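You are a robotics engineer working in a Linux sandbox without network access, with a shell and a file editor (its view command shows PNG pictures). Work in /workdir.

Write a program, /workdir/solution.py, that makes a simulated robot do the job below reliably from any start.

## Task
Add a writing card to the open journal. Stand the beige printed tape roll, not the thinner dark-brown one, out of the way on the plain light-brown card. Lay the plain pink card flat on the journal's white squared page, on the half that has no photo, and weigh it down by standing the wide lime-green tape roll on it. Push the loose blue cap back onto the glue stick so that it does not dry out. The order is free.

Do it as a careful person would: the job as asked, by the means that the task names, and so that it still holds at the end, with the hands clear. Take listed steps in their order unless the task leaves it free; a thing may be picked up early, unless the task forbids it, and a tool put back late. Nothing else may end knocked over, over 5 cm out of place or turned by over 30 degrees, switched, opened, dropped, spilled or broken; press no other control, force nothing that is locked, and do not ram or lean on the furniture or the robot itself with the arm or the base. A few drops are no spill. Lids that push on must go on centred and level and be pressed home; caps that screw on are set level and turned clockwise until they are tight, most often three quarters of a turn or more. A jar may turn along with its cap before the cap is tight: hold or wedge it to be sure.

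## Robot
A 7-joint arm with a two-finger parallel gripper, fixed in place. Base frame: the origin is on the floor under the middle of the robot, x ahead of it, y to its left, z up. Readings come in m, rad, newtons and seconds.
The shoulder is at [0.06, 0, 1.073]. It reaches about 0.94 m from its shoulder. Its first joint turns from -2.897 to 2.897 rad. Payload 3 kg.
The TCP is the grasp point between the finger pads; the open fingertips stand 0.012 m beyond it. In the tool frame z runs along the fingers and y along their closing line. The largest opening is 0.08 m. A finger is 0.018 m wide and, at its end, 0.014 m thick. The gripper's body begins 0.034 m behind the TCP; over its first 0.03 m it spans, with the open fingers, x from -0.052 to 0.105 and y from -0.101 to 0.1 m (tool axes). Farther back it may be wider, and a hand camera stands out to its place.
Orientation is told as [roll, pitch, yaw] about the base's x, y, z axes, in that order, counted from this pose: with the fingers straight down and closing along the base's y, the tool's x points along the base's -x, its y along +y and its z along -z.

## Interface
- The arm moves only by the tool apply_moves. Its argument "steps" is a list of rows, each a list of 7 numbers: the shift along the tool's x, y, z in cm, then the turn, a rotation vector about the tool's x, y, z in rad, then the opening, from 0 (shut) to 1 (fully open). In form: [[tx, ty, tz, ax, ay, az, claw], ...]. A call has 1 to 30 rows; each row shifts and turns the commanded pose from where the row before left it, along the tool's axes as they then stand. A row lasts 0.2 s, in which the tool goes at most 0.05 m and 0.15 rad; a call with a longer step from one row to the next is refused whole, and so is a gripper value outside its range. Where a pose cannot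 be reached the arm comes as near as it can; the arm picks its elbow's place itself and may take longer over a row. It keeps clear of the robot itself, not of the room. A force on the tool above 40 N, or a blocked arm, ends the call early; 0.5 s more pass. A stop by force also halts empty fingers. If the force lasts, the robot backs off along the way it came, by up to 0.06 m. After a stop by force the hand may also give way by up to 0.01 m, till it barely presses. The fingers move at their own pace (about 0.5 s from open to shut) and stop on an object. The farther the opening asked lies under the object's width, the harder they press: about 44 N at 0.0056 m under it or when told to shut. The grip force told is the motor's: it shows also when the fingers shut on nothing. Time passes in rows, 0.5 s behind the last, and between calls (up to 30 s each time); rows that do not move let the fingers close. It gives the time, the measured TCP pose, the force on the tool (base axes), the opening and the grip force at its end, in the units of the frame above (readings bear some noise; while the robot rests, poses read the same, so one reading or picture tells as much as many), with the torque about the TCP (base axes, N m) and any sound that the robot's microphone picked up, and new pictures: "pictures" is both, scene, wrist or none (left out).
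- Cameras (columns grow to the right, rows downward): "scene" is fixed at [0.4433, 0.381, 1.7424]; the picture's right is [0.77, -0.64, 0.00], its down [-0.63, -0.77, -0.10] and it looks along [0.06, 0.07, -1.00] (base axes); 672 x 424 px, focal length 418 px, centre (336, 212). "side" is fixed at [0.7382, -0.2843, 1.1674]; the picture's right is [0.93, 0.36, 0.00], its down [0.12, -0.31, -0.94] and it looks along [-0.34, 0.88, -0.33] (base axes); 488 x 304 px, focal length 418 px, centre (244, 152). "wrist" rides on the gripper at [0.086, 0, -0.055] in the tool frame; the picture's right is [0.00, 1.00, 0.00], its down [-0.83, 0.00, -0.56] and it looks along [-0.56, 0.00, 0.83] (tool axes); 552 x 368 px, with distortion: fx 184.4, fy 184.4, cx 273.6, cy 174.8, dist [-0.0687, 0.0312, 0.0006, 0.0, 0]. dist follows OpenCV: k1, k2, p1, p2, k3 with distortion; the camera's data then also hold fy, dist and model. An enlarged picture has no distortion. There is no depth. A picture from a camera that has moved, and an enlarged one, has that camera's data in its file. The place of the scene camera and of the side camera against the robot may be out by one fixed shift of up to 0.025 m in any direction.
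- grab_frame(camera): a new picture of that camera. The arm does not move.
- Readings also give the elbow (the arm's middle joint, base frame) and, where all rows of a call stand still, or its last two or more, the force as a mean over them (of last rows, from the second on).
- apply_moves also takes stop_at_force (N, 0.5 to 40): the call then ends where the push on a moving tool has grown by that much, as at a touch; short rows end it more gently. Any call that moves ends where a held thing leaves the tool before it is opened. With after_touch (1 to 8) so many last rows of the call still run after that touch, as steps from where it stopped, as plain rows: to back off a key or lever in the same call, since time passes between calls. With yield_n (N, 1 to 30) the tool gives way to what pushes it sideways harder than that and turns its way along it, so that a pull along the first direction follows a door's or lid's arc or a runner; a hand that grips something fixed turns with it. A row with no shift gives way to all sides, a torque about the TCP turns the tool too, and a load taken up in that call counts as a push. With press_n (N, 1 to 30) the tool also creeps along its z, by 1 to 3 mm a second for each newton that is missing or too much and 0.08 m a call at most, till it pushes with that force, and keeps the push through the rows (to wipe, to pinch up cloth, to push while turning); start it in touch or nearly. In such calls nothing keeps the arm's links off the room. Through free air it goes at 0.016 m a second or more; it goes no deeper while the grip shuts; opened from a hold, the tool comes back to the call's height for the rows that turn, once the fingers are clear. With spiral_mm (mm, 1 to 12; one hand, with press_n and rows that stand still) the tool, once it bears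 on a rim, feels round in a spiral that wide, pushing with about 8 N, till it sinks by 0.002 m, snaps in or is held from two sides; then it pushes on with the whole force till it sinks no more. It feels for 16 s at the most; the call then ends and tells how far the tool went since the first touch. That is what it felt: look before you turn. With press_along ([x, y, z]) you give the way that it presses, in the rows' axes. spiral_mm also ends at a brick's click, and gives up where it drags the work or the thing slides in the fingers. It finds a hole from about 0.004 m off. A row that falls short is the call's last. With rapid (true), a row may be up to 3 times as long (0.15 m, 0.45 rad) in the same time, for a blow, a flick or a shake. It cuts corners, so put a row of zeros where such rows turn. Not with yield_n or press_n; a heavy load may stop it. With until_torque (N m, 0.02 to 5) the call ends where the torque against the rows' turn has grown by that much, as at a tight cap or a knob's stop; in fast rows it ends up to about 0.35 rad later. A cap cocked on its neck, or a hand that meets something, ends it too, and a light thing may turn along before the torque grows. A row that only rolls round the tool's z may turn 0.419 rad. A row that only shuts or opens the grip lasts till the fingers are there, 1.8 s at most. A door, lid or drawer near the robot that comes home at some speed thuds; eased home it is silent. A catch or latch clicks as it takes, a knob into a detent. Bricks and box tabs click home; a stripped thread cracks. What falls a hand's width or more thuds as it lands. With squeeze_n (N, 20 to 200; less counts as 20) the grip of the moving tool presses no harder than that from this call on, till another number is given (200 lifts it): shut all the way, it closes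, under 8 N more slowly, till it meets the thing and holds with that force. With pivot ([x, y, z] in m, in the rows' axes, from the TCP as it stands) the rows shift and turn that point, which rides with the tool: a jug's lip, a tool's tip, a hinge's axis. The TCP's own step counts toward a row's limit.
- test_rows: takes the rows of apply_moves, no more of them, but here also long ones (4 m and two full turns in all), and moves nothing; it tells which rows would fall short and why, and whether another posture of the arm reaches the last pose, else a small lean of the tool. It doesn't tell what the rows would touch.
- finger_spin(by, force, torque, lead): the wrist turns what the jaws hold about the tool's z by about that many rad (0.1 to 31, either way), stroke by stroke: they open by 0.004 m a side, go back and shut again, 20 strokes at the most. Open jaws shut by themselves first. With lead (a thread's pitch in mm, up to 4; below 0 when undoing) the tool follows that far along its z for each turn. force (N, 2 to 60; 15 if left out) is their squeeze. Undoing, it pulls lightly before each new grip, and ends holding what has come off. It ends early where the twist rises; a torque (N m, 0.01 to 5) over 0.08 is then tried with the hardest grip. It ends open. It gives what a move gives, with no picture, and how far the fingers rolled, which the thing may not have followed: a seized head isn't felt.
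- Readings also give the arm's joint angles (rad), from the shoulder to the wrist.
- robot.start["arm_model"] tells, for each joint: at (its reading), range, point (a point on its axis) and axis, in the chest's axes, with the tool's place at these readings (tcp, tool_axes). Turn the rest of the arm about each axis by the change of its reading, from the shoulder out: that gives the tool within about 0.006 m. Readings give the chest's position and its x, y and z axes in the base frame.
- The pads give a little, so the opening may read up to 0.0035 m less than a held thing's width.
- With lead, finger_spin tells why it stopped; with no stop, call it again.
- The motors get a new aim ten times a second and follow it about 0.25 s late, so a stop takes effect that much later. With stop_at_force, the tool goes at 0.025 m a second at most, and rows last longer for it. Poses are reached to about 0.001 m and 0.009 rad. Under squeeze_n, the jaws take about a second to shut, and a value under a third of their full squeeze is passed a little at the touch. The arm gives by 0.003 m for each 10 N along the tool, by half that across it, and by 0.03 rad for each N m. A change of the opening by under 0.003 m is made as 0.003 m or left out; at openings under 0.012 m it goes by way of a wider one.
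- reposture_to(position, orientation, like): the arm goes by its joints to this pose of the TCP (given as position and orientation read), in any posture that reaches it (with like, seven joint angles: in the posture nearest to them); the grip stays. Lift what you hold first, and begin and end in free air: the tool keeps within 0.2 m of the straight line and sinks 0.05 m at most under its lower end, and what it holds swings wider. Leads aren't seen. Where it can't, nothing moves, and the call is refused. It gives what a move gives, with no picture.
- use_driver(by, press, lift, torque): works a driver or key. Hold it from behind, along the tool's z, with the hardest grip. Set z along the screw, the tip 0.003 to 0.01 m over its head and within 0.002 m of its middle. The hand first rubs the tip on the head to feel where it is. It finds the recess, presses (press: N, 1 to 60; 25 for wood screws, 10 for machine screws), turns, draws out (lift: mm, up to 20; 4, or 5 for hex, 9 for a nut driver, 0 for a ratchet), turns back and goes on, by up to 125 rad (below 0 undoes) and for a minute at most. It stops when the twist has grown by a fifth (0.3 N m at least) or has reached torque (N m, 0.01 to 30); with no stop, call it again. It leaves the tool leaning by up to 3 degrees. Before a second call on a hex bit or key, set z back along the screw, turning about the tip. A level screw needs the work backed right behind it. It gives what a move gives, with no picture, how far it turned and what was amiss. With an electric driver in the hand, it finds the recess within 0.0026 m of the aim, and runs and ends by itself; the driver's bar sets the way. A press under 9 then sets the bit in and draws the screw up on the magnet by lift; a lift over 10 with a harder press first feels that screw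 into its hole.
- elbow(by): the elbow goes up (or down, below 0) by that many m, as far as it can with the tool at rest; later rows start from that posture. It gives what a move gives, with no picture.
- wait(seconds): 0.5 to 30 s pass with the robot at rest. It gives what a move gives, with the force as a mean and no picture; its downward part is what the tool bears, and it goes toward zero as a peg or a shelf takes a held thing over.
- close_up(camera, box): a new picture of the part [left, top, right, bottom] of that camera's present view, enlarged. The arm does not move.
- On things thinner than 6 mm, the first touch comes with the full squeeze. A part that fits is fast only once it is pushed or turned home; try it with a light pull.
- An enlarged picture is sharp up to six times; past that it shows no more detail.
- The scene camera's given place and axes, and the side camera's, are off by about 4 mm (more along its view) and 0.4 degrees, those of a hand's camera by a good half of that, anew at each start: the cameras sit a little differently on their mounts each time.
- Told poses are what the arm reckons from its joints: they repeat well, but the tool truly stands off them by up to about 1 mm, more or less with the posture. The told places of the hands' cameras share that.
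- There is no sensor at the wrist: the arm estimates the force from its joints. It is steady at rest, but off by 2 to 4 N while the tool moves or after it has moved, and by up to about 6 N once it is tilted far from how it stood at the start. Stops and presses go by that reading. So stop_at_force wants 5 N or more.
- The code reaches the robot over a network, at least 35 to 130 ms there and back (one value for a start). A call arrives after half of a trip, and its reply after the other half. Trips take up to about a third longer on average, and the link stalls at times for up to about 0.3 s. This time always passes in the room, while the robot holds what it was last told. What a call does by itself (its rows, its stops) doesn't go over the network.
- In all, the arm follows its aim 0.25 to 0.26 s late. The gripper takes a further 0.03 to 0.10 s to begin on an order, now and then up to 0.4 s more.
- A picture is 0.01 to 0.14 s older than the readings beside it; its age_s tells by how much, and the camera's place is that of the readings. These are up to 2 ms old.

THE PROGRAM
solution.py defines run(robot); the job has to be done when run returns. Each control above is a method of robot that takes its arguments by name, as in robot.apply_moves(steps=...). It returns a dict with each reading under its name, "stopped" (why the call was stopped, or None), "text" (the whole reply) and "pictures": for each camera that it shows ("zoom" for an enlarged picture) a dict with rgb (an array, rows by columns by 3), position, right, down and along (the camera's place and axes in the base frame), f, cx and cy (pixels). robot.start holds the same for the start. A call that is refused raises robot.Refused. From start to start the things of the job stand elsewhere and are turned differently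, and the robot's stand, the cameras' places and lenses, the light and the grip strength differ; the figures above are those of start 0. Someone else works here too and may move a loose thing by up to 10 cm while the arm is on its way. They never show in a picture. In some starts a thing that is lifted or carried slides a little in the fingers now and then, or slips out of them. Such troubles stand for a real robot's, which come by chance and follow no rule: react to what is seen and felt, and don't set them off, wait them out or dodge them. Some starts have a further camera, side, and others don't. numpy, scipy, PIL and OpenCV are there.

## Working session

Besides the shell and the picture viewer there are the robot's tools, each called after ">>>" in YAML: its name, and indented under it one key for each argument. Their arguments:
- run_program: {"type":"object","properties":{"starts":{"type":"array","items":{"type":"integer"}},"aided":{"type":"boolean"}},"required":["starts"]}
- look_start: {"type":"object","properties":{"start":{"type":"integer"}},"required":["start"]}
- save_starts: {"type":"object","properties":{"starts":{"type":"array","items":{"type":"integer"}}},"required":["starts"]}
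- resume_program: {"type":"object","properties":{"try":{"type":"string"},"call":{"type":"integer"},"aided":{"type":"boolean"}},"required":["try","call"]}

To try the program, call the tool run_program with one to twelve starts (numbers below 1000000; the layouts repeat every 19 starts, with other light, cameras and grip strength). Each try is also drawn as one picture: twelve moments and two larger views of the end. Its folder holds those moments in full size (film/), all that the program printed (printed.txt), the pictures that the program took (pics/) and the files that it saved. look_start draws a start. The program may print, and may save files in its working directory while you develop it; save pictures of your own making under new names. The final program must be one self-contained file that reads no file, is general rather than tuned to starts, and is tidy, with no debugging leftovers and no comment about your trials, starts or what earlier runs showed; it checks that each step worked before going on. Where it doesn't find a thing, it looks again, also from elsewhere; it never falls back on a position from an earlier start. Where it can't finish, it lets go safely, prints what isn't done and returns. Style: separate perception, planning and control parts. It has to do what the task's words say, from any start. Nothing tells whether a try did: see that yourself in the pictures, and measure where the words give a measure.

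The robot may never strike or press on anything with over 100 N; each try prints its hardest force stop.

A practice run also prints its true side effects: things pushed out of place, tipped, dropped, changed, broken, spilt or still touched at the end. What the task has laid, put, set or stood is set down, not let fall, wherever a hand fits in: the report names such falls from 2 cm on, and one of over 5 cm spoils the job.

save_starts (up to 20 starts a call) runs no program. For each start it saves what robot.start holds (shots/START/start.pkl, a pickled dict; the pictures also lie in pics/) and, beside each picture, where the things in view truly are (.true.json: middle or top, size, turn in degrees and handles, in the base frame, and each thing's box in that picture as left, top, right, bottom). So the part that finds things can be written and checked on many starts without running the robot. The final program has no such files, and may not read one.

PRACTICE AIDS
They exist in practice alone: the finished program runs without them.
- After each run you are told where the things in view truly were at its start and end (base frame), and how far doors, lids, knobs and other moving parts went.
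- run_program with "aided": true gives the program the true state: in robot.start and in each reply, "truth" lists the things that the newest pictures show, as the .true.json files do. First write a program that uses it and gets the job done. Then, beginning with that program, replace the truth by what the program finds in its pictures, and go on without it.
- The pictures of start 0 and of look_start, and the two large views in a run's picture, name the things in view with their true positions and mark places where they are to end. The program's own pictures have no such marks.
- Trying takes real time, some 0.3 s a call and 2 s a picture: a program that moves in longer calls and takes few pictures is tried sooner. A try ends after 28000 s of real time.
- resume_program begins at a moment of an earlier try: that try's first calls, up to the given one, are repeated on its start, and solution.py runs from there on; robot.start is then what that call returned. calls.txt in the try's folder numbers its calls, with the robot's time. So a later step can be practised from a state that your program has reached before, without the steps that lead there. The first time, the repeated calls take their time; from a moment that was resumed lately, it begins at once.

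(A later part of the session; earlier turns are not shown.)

```bash
cd /workdir && ls && wc -l src/*.py && cat src/00_head.py src/20_plan.py
```

```text
build.sh
dev
mont.py
pics
runs
shots
solution.py
src
start0
summ.py
view
  108 src/00_head.py
  418 src/10_percept.py
  320 src/20_plan.py
  137 src/30_control.py
  171 src/40_observer.py
  362 src/50_job.py
 1516 total
"""Add a writing card to the open journal and cap the glue stick.

Parts: geometry, perception (pictures -> places of things), planning (places ->
poses and routes), control (poses -> robot calls) and the job itself.
Lengths are in metres and angles in radians, in the robot's base frame.
"""
import math
from collections import namedtuple

import cv2
import numpy as np
from scipy.optimize import least_squares
from scipy.spatial.transform import Rotation

Cylinder = namedtuple("Cylinder", "radius height")

DESK_HEIGHT = 0.75                      # nominal; the hand measures it by touch
CARD_LENGTH, CARD_WIDTH = 0.102, 0.076
PAGE_HEIGHT = 0.004                     # of the squared page over the desk
PHOTO_LENGTH, PHOTO_WIDTH = 0.100, 0.074
PHOTO_OFFSET, PHOTO_TURN = 0.103, -0.028    # the photo against the middle of the free half
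BORE_RADIUS = 0.015                     # of the tape rolls
CAP_RIMS = (0.0125, 0.0119)             # the radii of the cap's chamfered rims, below and above
STICK_SHOULDER = 0.065                  # the cap's rim rests here when it is home
STICK_BANDS = (0.013, 0.060)            # the dark label lies between these heights
CYLINDERS = {"beige roll": Cylinder(0.023, 0.025), "lime roll": Cylinder(0.0275, 0.032),
             "cap": Cylinder(0.0131, 0.028), "glue stick": Cylinder(0.0131, 0.081),
             "capped stick": Cylinder(0.0131, 0.093)}
JOURNAL = np.array([(-0.06, -0.165), (0.165, 0.055)])   # its corners, from the middle of the free half

FINGERTIP = 0.0125                      # beyond the TCP
MAX_OPENING = 0.08
UP = np.array([0.0, 0.0, 1.0])


class Setback(Exception):
    """A step did not go as planned; it may be tried again."""


# ---------------------------------------------------------------- geometry

Pose = namedtuple("Pose", "position axes")
FINGERS_DOWN = np.diag([-1.0, 1.0, -1.0])


def turn(vector):
    return Rotation.from_rotvec(np.asarray(vector, float)).as_matrix()


def turn_between(axes_from, axes_to):
    """The rotation vector, in the first axes, that leads to the second."""
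    return Rotation.from_matrix(axes_from.T @ axes_to).as_rotvec()


def heading(angle):
    return np.array([math.cos(angle), math.sin(angle), 0.0])


def bearing(vector):
    return math.atan2(vector[1], vector[0])


def wrap(angle, period=2 * math.pi):
    return (angle + period / 2) % period - period / 2


def gap(a, b):
    """Level distance between two points."""
    return math.hypot(a[0] - b[0], a[1] - b[1])


def at_height(point, z):
    return np.array([point[0], point[1], z])


def ramp(value, zero, one):
    return np.clip((value - zero) / (one - zero), 0.0, 1.0)


def grid(xs, ys, zs=(0.0,)):
    return np.stack(np.meshgrid(xs, ys, zs, indexing="ij"), -1).reshape(-1, 3)


def arcs(radii, heights, first=-180, last=165, count=24):
    """Points on level circles round the z axis, between two angles given in degrees."""
    r, z, a = grid(radii, heights, np.radians(np.linspace(first, last, count))).T
    return np.stack([r * np.cos(a), r * np.sin(a), z], -1)


def rim(length, width, count=7):
    """Points round a level rectangle and their outward normals."""
    s = np.linspace(-0.42, 0.42, count)
    ends, sides = grid([-length / 2, length / 2], s * width), grid(s * length, [-width / 2, width / 2])
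    return np.vstack([ends, sides]), np.vstack([np.sign(ends) * [1, 0, 0], np.sign(sides) * [0, 1, 0]])


def ball(centre, radius):
    return centre + radius * np.vstack([np.eye(3), -np.eye(3)])


def placed(points, position, yaw):
    """Local points, turned about z and shifted; position and yaw may be arrays of many places."""
    cos, sin = np.cos(yaw)[..., None], np.sin(yaw)[..., None]
    x, y, z = points.T
    turned = np.stack([cos * x - sin * y, sin * x + cos * y, z + 0 * cos], -1)
    return turned + np.asarray(position)[..., None, :]


# ---------------------------------------------------------------- planning

Grip = namedtuple("Grip", "turn tilt opening turn_rate")    # fingertips on a card; turn_rate in rad per m slid
Stroke = namedtuple("Stroke", "start end grip")             # the card's places, as x, y, z, yaw
Grab = namedtuple("Grab", "side joints")                    # side 1: the tool's y points up; -1: down

TWISTS = np.arange(-1.75, 3.2, 0.25)    # of the hand against the arm's plane: what the last joint allows
CARD_GRIPS = [Grip(quarters * math.pi / 2, tilt, *((0.06, 12.0) if quarters % 2 else (0.04, 6.0)))
              for quarters in range(4) for tilt in (-0.17, 0.17)]
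STROKE_LENGTH = 0.07                    # at most
STROKE_LAG = 0.0035                     # the fingertips slip this far before the card follows them
CARD_OVERHANG = 0.035
LAY_PITCH = math.radians(43)
LAY_DRAG = 0.002                        # the card follows the finger that draws out from under it this far


def leaning(yaw, tilt=0.0):
    """Tool axes with the fingers down, tipped towards the yaw's direction; they close level."""
    return turn(yaw * UP) @ turn([0, -tilt, 0]) @ FINGERS_DOWN


def pitched(yaw, pitch, side):
    """Tool axes that point along a yaw and down by a pitch, with one finger above the other."""
    return leaning(yaw, math.pi / 2 - pitch) @ turn([0, 0, side * math.pi / 2])


def raised(pose, height):
    return Pose(pose.position + height * UP, pose.axes)


class ArmModel:
    """The arm's kinematics, from the joint axes that the robot reports."""

    def __init__(self, start):
        model, chest = start["arm_model"], np.asarray(start["chest position"], float)
        self.joints, self.limits = np.array(model["at"]), np.array(model["range"])
        self.points, self.directions = model["point"] + chest, np.array(model["axis"])
        self.tool = Pose(model["tcp"] + chest, Rotation.from_matrix(np.transpose(model["tool_axes"])).as_matrix())
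        self.shoulder = self.points[1]

    def forward(self, joints):
        """The tool's pose, and each joint's point and direction."""
        spin, shift, points, directions = np.eye(3), np.zeros(3), [], []
        for step, point, direction in zip(turn(self.directions * (joints - self.joints)[:, None]),
                                          self.points, self.directions):
            points.append(spin @ point + shift)
            directions.append(spin @ direction)
            spin, shift = spin @ step, shift + spin @ (point - step @ point)
        return Pose(spin @ self.tool.position + shift, spin @ self.tool.axes), np.array(points), np.array(directions)

    def solve(self, pose, seed):
        """Joint angles near a seed that reach the pose, well within their ranges and with a bent elbow; or None."""
        low, high = self.limits.T + [[0.12], [-0.12]]
        low[3] = 1.0
        joints = np.clip(seed, low, high)
        for _ in range(25):
            tool, points, directions = self.forward(joints)
            error = np.r_[pose.position - tool.position, 0.3 * tool.axes @ turn_between(tool.axes, pose.axes)]
            if np.linalg.norm(error) < 5e-4:
                return joints
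            jacobian = np.vstack([np.cross(directions, tool.position - points).T, 0.3 * directions.T])
            step = jacobian.T @ np.linalg.solve(jacobian @ jacobian.T + 1e-4 * np.eye(6), error)
            joints = np.clip(joints + step * min(1, 0.4 / np.abs(step).max()), low, high)
        return None

    def azimuth(self, point):
        return bearing(point - self.shoulder)

    def to_polar(self, pose):
        """Radius, azimuth and height about the shoulder's axis; the hand's twist and swing against the arm's plane."""
        azimuth = self.azimuth(pose.position)
        axes = turn(-azimuth * UP) @ pose.axes
        swing = np.cross(-UP, axes[:, 2])
        swing *= math.acos(np.clip(-axes[2, 2], -1, 1)) / max(np.linalg.norm(swing), 1e-9)
        twist = wrap(bearing(-(turn(-swing) @ axes)[:, 0]) - TWISTS.mean()) + TWISTS.mean()
        return np.array([gap(pose.position, self.shoulder), azimuth, pose.position[2], twist, *swing[:2]])

    def from_polar(self, polar):
        radius, azimuth, height, twist, *swing = polar
        return Pose(at_height(self.shoulder + radius * heading(azimuth), height),
                    turn(azimuth * UP) @ turn([*swing, 0]) @ leaning(twist))

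    def reaches(self, pose):
        _, azimuth, _, twist, *_ = self.to_polar(pose)
        return self.solve(pose, [azimuth, 0.5, 0, 1.6, 0, 1.0, -twist]) is not None

    def arc(self, start, end):
        """Poses from one to another that swing round the robot and twist the hand the way it can go."""
        first, last = self.to_polar(start), self.to_polar(end)
        change = last - first
        distance = np.linalg.norm(change[:3] * [1, max(first[0], last[0]), 1])
        angle = abs(change[1]) + abs(change[3]) + np.linalg.norm(change[4:])
        count = math.ceil(max(distance / 0.035, angle / 0.125, 1))
        return [self.from_polar(first + change * (i + 1) / count) for i in range(count)]

    def viewpoint(self, target, distance):
        """A pose whose fingers point at the target from above, leaning as little as the reach allows."""
        for tilt in (0.0, 0.15, 0.3, 0.45, 0.6):
            axes = leaning(self.azimuth(target), tilt)
            pose = Pose(target + distance * (UP - math.tan(tilt) * heading(self.azimuth(target))), axes)
            if self.reaches(pose):
                return pose
        return None


def hand_boxes(opening):
    """The hand's body, camera and fingers as boxes (low corner, high corner) in the tool's axes."""
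    inner = opening / 2
    return [((-0.052, -0.101, -0.25), (0.052, 0.101, -0.034)), ((0, -0.04, -0.12), (0.105, 0.04, -0.034)),
            ((-0.011, -inner - 0.016, -0.01), (0.011, inner + 0.016, FINGERTIP)),
            ((-0.013, -inner - 0.032, -0.034), (0.013, inner + 0.032, -0.01))]


def clearance(poses, boxes, points):
    """The least distance from boxes, which ride along these poses, to any of the points."""
    positions, axes = (np.array(column) for column in zip(*poses))
    local = (points - positions[:, None]) @ axes
    return min(np.linalg.norm(local - np.clip(local, low, high), axis=-1).min(initial=1.0) for low, high in boxes)


def depth_below(axes, boxes):
    """How far the boxes hang below the TCP."""
    return max(-np.minimum(np.multiply(low, axes[2]), np.multiply(high, axes[2])).sum() for low, high in boxes)


def obstacle_points(places, without=()):
    """Points on the outsides of the known things."""
    points = [np.empty((0, 3))]
    for name, sighting in places.items():
        if name in without:
            continue
        if name in CYLINDERS:
            radius, height = CYLINDERS[name]
            local = arcs([radius], np.linspace(0, height, round(height / 0.02) + 1), count=12, last=150)
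        elif name == "page":
            local = rim(*np.ptp(JOURNAL, axis=0), 12)[0] + [*JOURNAL.mean(0), 0]
        else:
            local = np.vstack([rim(CARD_LENGTH, CARD_WIDTH)[0],
                               grid([-CARD_LENGTH / 2, CARD_LENGTH / 2], [-CARD_WIDTH / 2, CARD_WIDTH / 2])])
        points.append(placed(local, sighting.position, sighting.yaw))
    return np.vstack(points)


def plan_descent(model, point, tilt, opening, obstacles, shunned=()):
    """The cost and pose of the best way to bring the TCP down on a point with this tilt, or None."""
    options = []
    for twist in TWISTS:
        pose = Pose(point, leaning(model.azimuth(point) + twist, tilt))
        room = min(clearance([raised(pose, h) for h in (0, 0.02, 0.04)], hand_boxes(opening), obstacles),
                   point[2] - depth_below(pose.axes, hand_boxes(opening)[:2]) - DESK_HEIGHT - 0.005)
        dislike = sum(math.exp(-(np.linalg.norm(turn_between(pose.axes, axes)) / 0.7) ** 2) for axes in shunned)
        if room > 0.004:
            options.append((abs(tilt) + 0.1 * abs(twist) + 25 * max(0, 0.03 - room) + dislike, pose))
    options.sort(key=lambda option: option[0])
    return next((option for option in options if model.reaches(option[1])), None)


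def plan_transfer(model, source, target, opening, source_obstacles, target_obstacles, shunned=()):
    """Poses to take and to set down a standing thing; both lean alike, so that it stays upright."""
    best = (math.inf, None, None)
    for tilt in sorted(np.arange(-5, 6) / 10, key=abs):
        if 2 * abs(tilt) >= best[0]:
            break
        put = plan_descent(model, target, tilt, opening, target_obstacles)
        take = put and plan_descent(model, source, tilt, opening, source_obstacles, shunned)
        if take and take[0] + put[0] < best[0]:
            best = (take[0] + put[0], take[1], put[1])
    if best[1] is None:
        raise Setback("the hand has no room, or no reach, to take it and set it down")
    return best[1:]


def plan_carry(model, start, end, boxes, obstacles, lowest):
    """The lowest arc, with the TCP at least at a given height, on which the boxes clear the obstacles."""
    for height in lowest + np.arange(0, 0.2, 0.02):
        first, last = (Pose(at_height(pose.position, height), pose.axes) for pose in (start, end))
        poses = [first, *model.arc(first, last)]
        if clearance(poses, boxes, obstacles) > 0.018:
            break
    return poses


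def overhangs(card, edge):
    """Whether one end of the card stands out squarely over the desk's edge, far enough to be pinched."""
    return abs(CARD_LENGTH / 2 - (card.position - edge.point) @ edge.inward - CARD_OVERHANG) < 0.005 \
        and abs(wrap(card.yaw - bearing(edge.inward), math.pi)) < 0.12


def lies_on(card, page, slack):
    return gap(card.position, page.position) < slack and abs(wrap(card.yaw - page.yaw, math.pi)) < 15 * slack


def plan_grab(model, edge, near, shunned):
    """How the hand, held level, can pinch a card that overhangs the edge near this point; or None."""
    point = near - ((near - edge.point) @ edge.inward) * edge.inward
    along = (point - model.shoulder) @ np.cross(edge.inward, UP)
    if not 0.33 <= abs(along) <= 0.62 or any(gap(point, other) < 0.04 for other in shunned):
        return None
    side, yaw = int(np.sign(along)), bearing(edge.inward)
    axes = pitched(yaw, 0, side)
    joints = [model.azimuth(point) - 0.4 * side, 0.9, 0, 2.2, 1.6 * side, 1.7, -1.5 if side > 0 else -1.64]
    for back, height in ((0.02, 0), (0.07, 0), (0.07, 0.22)):
        joints = model.solve(Pose(point - back * edge.inward + height * UP, axes), joints)
        if joints is None:
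            return None
    return Grab(side, joints)


def edge_goals(model, edge, shunned):
    """Places for the card over the edge, well within the stretches where the hand can pinch it."""
    points = [edge.point + along * np.cross(edge.inward, UP) for along in np.arange(-0.9, 0.9, 0.02)]
    good = [plan_grab(model, edge, point, shunned) for point in points]
    return [Sighting(points[i] + (CARD_LENGTH / 2 - CARD_OVERHANG) * edge.inward, bearing(edge.inward), 1)
            for i in range(1, len(points) - 1) if all(good[i - 1:i + 2])]


def roomy_goals(card, edge, obstacles):
    """Places a little way from the card, at which the hand can twist freely."""
    tall = obstacles[obstacles[:, 2] > card.position[2] + 0.04]
    return [card._replace(position=point) for point in card.position + arcs([0.06, 0.12], [0], count=12, last=150)
            if (point - edge.point) @ edge.inward > 0.05 and all(gap(point, other) > 0.14 for other in tall)]


def card_routes(card, goals):
    """Ways of one or two straight legs from a card to one of the goals, as arrays of places (x, y, z, yaw)."""
    start = np.r_[card.position, card.yaw]
    for goal in goals:
        change = wrap(goal.yaw - card.yaw, math.pi)
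        end = np.r_[goal.position, card.yaw + change]
        yield np.array([start, end])
        for corner in (*(card.position + arcs([0.035, 0.07, 0.14], [0], last=135, count=8)),
                       *(goal.position + arcs([0.07], [0], last=135, count=8))):
            first, second = gap(card.position, corner), gap(corner, goal.position)
            for share in (first / (first + second), 0.0, 1.0):
                yield np.array([start, np.r_[corner, card.yaw + share * change], end])


def route_length(route):
    return np.linalg.norm(np.diff(route[:, :2], axis=0), axis=1).sum()


def subdivide(route, step):
    legs = [np.linspace(a, b, max(math.ceil(gap(a, b) / step - 1e-6), 1) + 1)[1:] for a, b in zip(route, route[1:])]
    return np.vstack([route[0], *legs])


def turn_rate(start, end):
    return max(abs(end[3] - start[3]) - 0.05, 0) / max(gap(start, end) - 2 * STROKE_LAG, 1e-3)


def fingers_on(place, grip):
    return Pose(place[:3] + FINGERTIP * UP, leaning(place[3] + grip.turn, grip.tilt))


def stroke_poses(stroke):
    """The hand's first and last pose; they allow for the card's lagging behind the fingertips."""
    change = stroke.end - stroke.start
    lead = np.r_[STROKE_LAG * heading(bearing(change)), 0]
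    return fingers_on(stroke.start - lead, stroke.grip), \
        fingers_on(stroke.end + [0, 0, 0, np.clip(change[3] / 3, -0.05, 0.05)], stroke.grip)


def plan_stroke(model, start, end, obstacles):
    """The cost and the best way to slide the card straight between two places, under two fingertips."""
    places, options = np.linspace(start, end, 4), []
    azimuths = np.array([model.azimuth(place[:3]) for place in places])
    for grip in CARD_GRIPS:
        twists = np.unwrap(wrap(places[:, 3] + grip.turn - azimuths - TWISTS.mean())) + TWISTS.mean()
        if turn_rate(start, end) <= grip.turn_rate and TWISTS[0] < twists.min() and twists.max() < TWISTS[-1]:
            room = clearance([fingers_on(place, grip) for place in places], hand_boxes(grip.opening)[:2], obstacles)
            if room > 0.006:
                cost = 5 * max(0, 0.03 - room) + 0.002 * np.abs(twists).max() + 0.01 * grip.tilt + 0.1 / grip.turn_rate
                options.append((cost, Stroke(start, end, grip)))
    return next(((cost, stroke) for cost, stroke in sorted(options, key=lambda option: option[0])
                 if all(model.reaches(fingers_on(place, stroke.grip)) for place in (start, end))), (math.inf, None))


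def plan_slide(model, card, goals, edge, obstacles, clutter):
    """The best strokes that slide the card to one of the goals; or None.

    The card keeps off the obstacles, and as far as it can off what clutter(points) rates as not bare."""
    outline = rim(CARD_LENGTH, CARD_WIDTH)[0]
    card_box = [((-CARD_LENGTH / 2, -CARD_WIDTH / 2, -0.01), (CARD_LENGTH / 2, CARD_WIDTH / 2, 0.01))]
    wanted = min(0.012, clearance([Pose(card.position, turn(card.yaw * UP))], card_box, obstacles) - 0.001)
    best = (math.inf, None)
    for route in sorted(card_routes(card, goals), key=route_length):
        if route_length(route) >= best[0]:
            break
        inside, rate = (route[:, :3] - edge.point) @ edge.inward, max(map(turn_rate, route, route[1:]))
        if rate > max(grip.turn_rate for grip in CARD_GRIPS) or np.any(inside[1:-1] < 0.035):
            continue
        places = subdivide(route, 0.015)
        room = clearance([Pose(*frame) for frame in zip(places[:, :3], turn(places[:, 3:] * UP))], card_box, obstacles)
        cost = route_length(route) * (1 + 6 * clutter(placed(outline, places[:, :3], places[:, 3])).mean()) \
            + 0.003 * rate + 30 * max(0, wanted - room)
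        strokes, places = [], subdivide(route, STROKE_LENGTH)
        for start, end in zip(places, places[1:]):
            if cost < best[0]:
                effort, stroke = plan_stroke(model, start, end, obstacles)
                cost += effort
                strokes.append(stroke)
        if cost < best[0]:
            best = (cost, strokes)
    return best[1]


def plan_lay(middle, yaw, side, length, opening):
    """Poses that lay down a card which stands out of the fingers by a length.

    At the first, its far edge is on the ground; there the fingers open. Along the others, the
    lower finger lets the near edge down and draws out from under it."""
    far = middle + (CARD_LENGTH / 2 + LAY_DRAG) * heading(yaw)
    axes = pitched(yaw, LAY_PITCH, side)
    poses = [Pose(far - length * axes[:, 2], axes)]
    overlap = CARD_LENGTH - length + FINGERTIP
    for pitch, slope, share in ((52, 28, 1), (60, 20, 1), (65, 14, 0.7), (67, 9, 0.3), (67, 6, 0)):
        axes, slope = pitched(yaw, math.radians(pitch), side), math.radians(slope)
        near = far + CARD_LENGTH * (math.sin(slope) * UP - math.cos(slope) * heading(yaw))
        poses.append(Pose(near + (share * overlap - FINGERTIP) * axes[:, 2] + side * opening / 2 * axes[:, 1], axes))
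    return poses + [Pose(poses[-1].position - 0.015 * heading(yaw), axes)]
```

```bash
cd /workdir && cat src/30_control.py src/40_observer.py
```

```text
# ---------------------------------------------------------------- control

class Arm:
    """Turns poses into robot calls, and notices when one goes wrong."""

    def __init__(self, robot):
        self.robot, self.reading = robot, robot.start
        self.model = ArmModel(robot.start)
        self.opening = MAX_OPENING      # as asked
        self.holding = False

    @property
    def pose(self):
        return Pose(np.array(self.reading["position"], float),
                    Rotation.from_euler("xyz", self.reading["orientation"]).as_matrix() @ FINGERS_DOWN)

    @property
    def width(self):
        return self.reading["grip_width"]

    def call(self, control, **arguments):
        try:
            reply = getattr(self.robot, control)(**arguments)
        except self.robot.Refused as refusal:
            raise Setback(f"the robot refused {control}: {refusal}") from None
        if "position" in reply:
            self.reading = reply
        return reply

    def rows(self, poses, step, turn_step):
        rows, last = [], self.pose
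        for pose in poses:
            shift, spin = pose.position - last.position, turn_between(last.axes, pose.axes)
            count = math.ceil(max(np.linalg.norm(shift) / step, np.linalg.norm(spin) / turn_step, 1))
            for i in range(count):
                axes = last.axes @ turn(spin * i / count)
                rows.append([*map(float, 100 * shift @ axes / count), *map(float, spin / count),
                             self.opening / MAX_OPENING])
            last = pose
        return rows

    def send(self, rows, **options):
        """Run rows; returns why they were stopped, if they were."""
        for first in range(0, len(rows), 30):
            stopped = self.call("apply_moves", steps=rows[first:first + 30], **options)["stopped"]
            if stopped and "left the tool" in stopped:
                self.holding = False
                raise Setback("it slipped out of the fingers")
            if stopped:
                return stopped
        return None

    def go(self, *poses, step=0.04, turn_step=0.13):
        """Move through free air along these poses; what the first go leaves of the way, a second makes up."""
        for route, slack in ((poses, 0.003), (poses[-1:], 0.008)):
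            stopped = self.send(self.rows(route, step, turn_step))
            if stopped:
                raise Setback(f"the arm was stopped: {stopped}")
            if np.linalg.norm(self.pose.position - poses[-1].position) < slack:
                return
        raise Setback("the arm fell short of its aim")

    def shift(self, vector, step=0.04):
        self.go(Pose(self.pose.position + vector, self.pose.axes), step=step)

    def travel(self, goal, floor):
        """Go to a pose: up, over at a height that keeps the whole hand above the floor, and down."""
        start, boxes = self.pose, hand_boxes(MAX_OPENING)
        if gap(start.position, goal.position) > 0.012 or np.linalg.norm(turn_between(start.axes, goal.axes)) > 0.12:
            height = floor + max(depth_below(pose.axes, boxes) for pose in (start, *self.model.arc(start, goal)))
        else:
            height = max(start.position[2], goal.position[2])
        first, last = (raised(pose, max(0, height - pose.position[2])) for pose in (start, goal))
        if first.position[2] > start.position[2] + 0.005:
            self.go(first)
        self.go(*self.model.arc(first, last))
        if last.position[2] > goal.position[2]:
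            self.go(goal)

    def feel(self, goal, step=0.004):
        """Move gently to a pose; tells whether a touch ended the move. A stop counts once it recurs."""
        before = None
        for _ in range(5):
            if not self.send(self.rows([goal], step, 0.05), stop_at_force=6):
                return False
            if before is not None and np.linalg.norm(self.pose.position - before) < 0.0015:
                break
            before, step = self.pose.position, 0.001
        return True

    def approach(self, goal):
        """Move gently to a pose that should be free."""
        if self.feel(goal) and np.linalg.norm(self.pose.position - goal.position) > 0.003:
            raise Setback("something is in the hand's way")

    def rest(self, rows=1, **options):
        return self.send([[0, 0, 0, 0, 0, 0, self.opening / MAX_OPENING]] * rows, **options)

    def open(self, opening):
        self.opening, self.holding = opening, False
        self.rest(2)

    def shut(self, squeeze):
        self.opening = 0.0
        self.rest(3, squeeze_n=squeeze)
        self.holding = True

    def press_home(self):
        """Press what the hand holds straight down, ever harder, then take the load off."""
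        down = -self.pose.axes[2]
        for force in (15, 30):
            self.rest(8, press_n=force, press_along=down.tolist())
        if not self.send([[*map(float, 0.04 * down), 0, 0, 0, 0]] * 3):
            self.rest(6, press_n=3, press_along=down.tolist())

    def rub(self, goal, depth=0.003):
        """From a light touch, bear down and move to a pose at the same height; then lift off.

        The load comes on only while the fingers move, since a start under load jolts them."""
        start = self.pose
        shift, spin = (goal.position - start.position) * [1, 1, 0], turn_between(start.axes, goal.axes)
        count = int(np.clip(max(np.linalg.norm(shift) / 0.003, 2 + np.linalg.norm(spin) / 0.045), 4, 28))
        poses = [Pose(start.position + shift * i / count - min(i / 3, 1) * depth * UP,
                      start.axes @ turn(spin * max(i - 2, 0) / (count - 2))) for i in range(1, count + 1)]
        self.send(self.rows([*poses, poses[-1], raised(poses[-1], 0.015)], 0.02, 0.1))

    def reposture(self, pose, joints):
        orientation = Rotation.from_matrix(pose.axes @ FINGERS_DOWN).as_euler("xyz")
        reply = self.call("reposture_to", position=pose.position.tolist(), orientation=orientation.tolist(),
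                          like=joints.tolist())
        if reply["stopped"]:
            raise Setback(f"the arm was stopped: {reply['stopped']}")

    def picture(self, camera, box=None):
        if box is None:
            return self.call("grab_frame", camera=camera)["pictures"][camera]
        return self.call("close_up", camera=camera, box=box)["pictures"]["zoom"]
# ---------------------------------------------------------------- looking about

Look = namedtuple("Look", "size height sure")   # a thing's radius and middle height; the score that confirms it
LOOKS = {"pink card": Look(0.064, 0, 0.2), "brown card": Look(0.064, 0, 0.2), "page": Look(0.13, 0, 0.25),
         "beige roll": Look(0.03, 0.012, 0.25), "lime roll": Look(0.035, 0.016, 0.25), "cap": Look(0.02, 0.014, 0.4),
         "glue stick": Look(0.04, 0.04, 0.3), "capped stick": Look(0.045, 0.046, 0.3)}
HEADROOM = 0.11                         # over the desk, the hand travels above all that stands within reach
REACH = 0.93


class Observer:
    """Points the cameras at things, and remembers where each was last seen."""

    def __init__(self, arm):
        self.arm, self.model = arm, arm.model
        self.pictures = arm.robot.start["pictures"]
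        self.lens, self.lens_pose = View(self.pictures["wrist"]), arm.pose
        self.camera_error = np.zeros(3)         # of the wrist camera's told place, in the tool's axes
        self.desk = DESK_HEIGHT
        self.edge = find_desk_edge(View(self.pictures["scene"]), self.desk)
        self.places = {}

    def on_desk(self, points):
        return ((points - self.edge.point) @ self.edge.inward > -0.04) \
            & (np.linalg.norm((points - self.model.shoulder)[..., :2], axis=-1) < REACH)

    def ground(self, point):
        """The point below this one on the desk, or on the journal."""
        page = self.places.get("page")
        local = page and ((point - page.position) @ turn(page.yaw * UP))[:2]
        on_journal = page and np.all((local > JOURNAL[0]) & (local < JOURNAL[1]))
        return at_height(point, self.desk + (PAGE_HEIGHT if on_journal else 0))

    def hover(self, pose):
        self.arm.travel(pose, self.desk + HEADROOM)

    def wrist_view(self, target=None, radius=0.0, held=None):
        """A picture from the hand, enlarged round a target if one is given."""
        pose, box, size = self.arm.pose, None, np.array([self.lens.width, self.lens.height])
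        if target is not None:
            local = (ball(target, radius) - pose.position) @ pose.axes
            pixels = np.clip(self.lens.project(self.lens_pose.position + local @ self.lens_pose.axes.T), 0, size)
            extent = size * max(np.max(np.ptp(pixels, axis=0) / size), 1 / 6)
            if extent[0] < 0.9 * size[0]:
                corner = np.clip((pixels.min(0) + pixels.max(0) - extent) / 2, 0, size - extent)
                box = [int(value) for value in (*corner, *(corner + extent))]
        return View(self.arm.picture("wrist", box), pose.axes @ self.camera_error,
                    hand_blockers(pose, self.arm.width, held))

    def recognise(self, view, name, near, radius, expected=None):
        """The thing's exact place in a close view, or None. Where it is expected, its outline alone will do."""
        fits = []
        if expected:
            sighting, share = refine(view, name, expected)
            if share > 0.7:
                return sighting
            fits.append((share if share > 0.5 else 0, sighting))
        ground = at_height(near, self.desk) if name == "page" else self.ground(near)
        fits += [refine(view, name, sighting)[::-1] for sighting in find_shape(view, SHAPES[name], ground, radius, self.on_desk)
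                 if sighting.score > LOOKS[name].sure]
        share, sighting = max(fits, key=lambda fit: fit[0], default=(0, None))
        return sighting if share > 0.3 else None

    def glance(self, name, near=None, radius=0.02, held=None):
        """Look for a thing near a place, by default its last one, without moving; None if it is not there."""
        expected = self.places[name] if near is None else None
        near = expected.position if expected else near
        view = self.wrist_view(near + LOOKS[name].height * UP, LOOKS[name].size + radius + 0.015, held)
        sighting = self.recognise(view, name, near, radius, expected)
        if sighting:
            self.places[name] = sighting
        return sighting

    def inspect(self, name, guess):
        """Go and look for a thing from above a place, and follow it if it lies off to one side."""
        for _ in range(3):
            pose = self.model.viewpoint(at_height(guess, self.desk), 0.15)
            if pose is None:
                return None
            self.hover(pose)
            sighting = self.glance(name, guess, 0.035) or self.glance(name, guess, 0.13)
            if sighting is None or gap(sighting.position, guess) < 0.03:
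                return sighting
            guess = sighting.position
        return None

    def wide_views(self, name):
        """Pictures of the whole desk: from the fixed cameras, then from the hand at one lookout after another."""
        fixed = [camera for camera in ("scene", "side") if camera in self.pictures]
        if name.endswith("stick"):
            fixed.reverse()
        if name not in self.places:
            yield from (View(self.pictures[camera]) for camera in fixed)
        yield from (View(self.arm.picture(camera)) for camera in fixed)
        page = self.places.get("page")
        middle = self.model.azimuth(page.position) if page else bearing(self.edge.inward)
        for offset in (0.0, -0.6, 0.6, -1.2, 1.2):
            if self.on_desk(self.model.shoulder + 0.8 * heading(middle + offset)):
                self.hover(self.model.from_polar([0.46, middle + offset, self.desk + 0.22, 0, 0, -0.15]))
                yield self.wrist_view(at_height(self.model.shoulder + 0.62 * heading(middle + offset), self.desk), 0.2)
                yield View(self.arm.picture("scene"))

    def guesses(self, name):
        if name in self.places:
            yield self.places[name].position
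        for view in self.wide_views(name):
            for sighting in find_shape(view, SHAPES[name], at_height(self.model.shoulder, self.desk), REACH,
                                       self.on_desk, 2):
                if sighting.score > 0.6 * LOOKS[name].sure:
                    yield sighting.position

    def locate(self, name):
        """Look at a thing from close by; if it is not where it was, search the desk for it."""
        tried = []
        for guess in self.guesses(name):
            if all(gap(guess, other) > 0.06 for other in tried):
                tried.append(guess)
                sighting = self.inspect(name, guess)
                if sighting:
                    return sighting
        self.places.pop(name, None)
        raise Setback(f"the {name} is nowhere to be seen")

    def measure_edge(self, near):
        """Take a close look at the desk's edge beside a place."""
        inside = (near - self.edge.point) @ self.edge.inward
        for depth in (0.13, 0.17):
            pose = self.model.viewpoint(at_height(near + (depth - inside) * self.edge.inward, self.desk), 0.2)
            if pose is None:
                continue
            self.hover(pose)
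            edge = self.edge._replace(point=at_height(self.edge.point, self.desk))
            edge, share = fit_desk_edge(self.wrist_view(), edge, near, 0.2)
            if share > 0.35:
                self.edge = edge
                return
        raise Setback("the desk's edge is not to be made out")

    def clutter_map(self):
        """A function that rates points from 0, bare desk as the hand now sees it, to 1."""
        view = self.wrist_view()
        covered = view.clear * (1 - np.maximum(view.colour("desk"), cv2.dilate(view.colour("pink"), np.ones((5, 5)))))
        return lambda points: view.read(covered, view.project(points)) \
            * ((points - self.edge.point) @ self.edge.inward > 0.01)

    def calibrate_camera(self, name):
        """Find how far the wrist camera sits off its told place, from a card seen with the hand twisted three ways."""
        card = self.locate(name)
        equations, measured = [], []
        for twist in (-1.5, 0.05, 1.6):
            self.hover(Pose(card.position + 0.14 * UP, leaning(self.model.azimuth(card.position) + twist)))
            view = self.wrist_view(card.position, 0.1)
            seen = self.recognise(view, name, card.position, 0.02)
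            if seen is None:
                raise Setback(f"the {name} has moved")
            measured.append(fit_card(view, seen, view.red, free_height=True)[0].position)
            equations.append(np.hstack([np.eye(2), -self.arm.pose.axes[:2, :2]]))
        equations, targets = np.vstack(equations), np.array(measured)[:, :2].ravel()
        solution = np.linalg.lstsq(equations, targets, rcond=None)[0]
        if np.abs(equations @ solution - targets).max() > 0.001 or np.abs(solution[2:]).max() > 0.012:
            raise Setback(f"the {name} has moved")
        self.camera_error[:2] += solution[2:]
        self.desk = np.mean(measured, 0)[2]
        self.places[name] = card._replace(position=at_height(solution, self.desk))

    def correct_height(self, felt):
        """The desk was felt at this height; what the wrist camera made of it was off by the difference."""
        self.camera_error[2] -= felt - self.desk
        self.places = {name: s._replace(position=s.position + (felt - self.desk) * UP) for name, s in self.places.items()}
        self.edge = self.edge._replace(point=at_height(self.edge.point, felt))
        self.desk = felt
```

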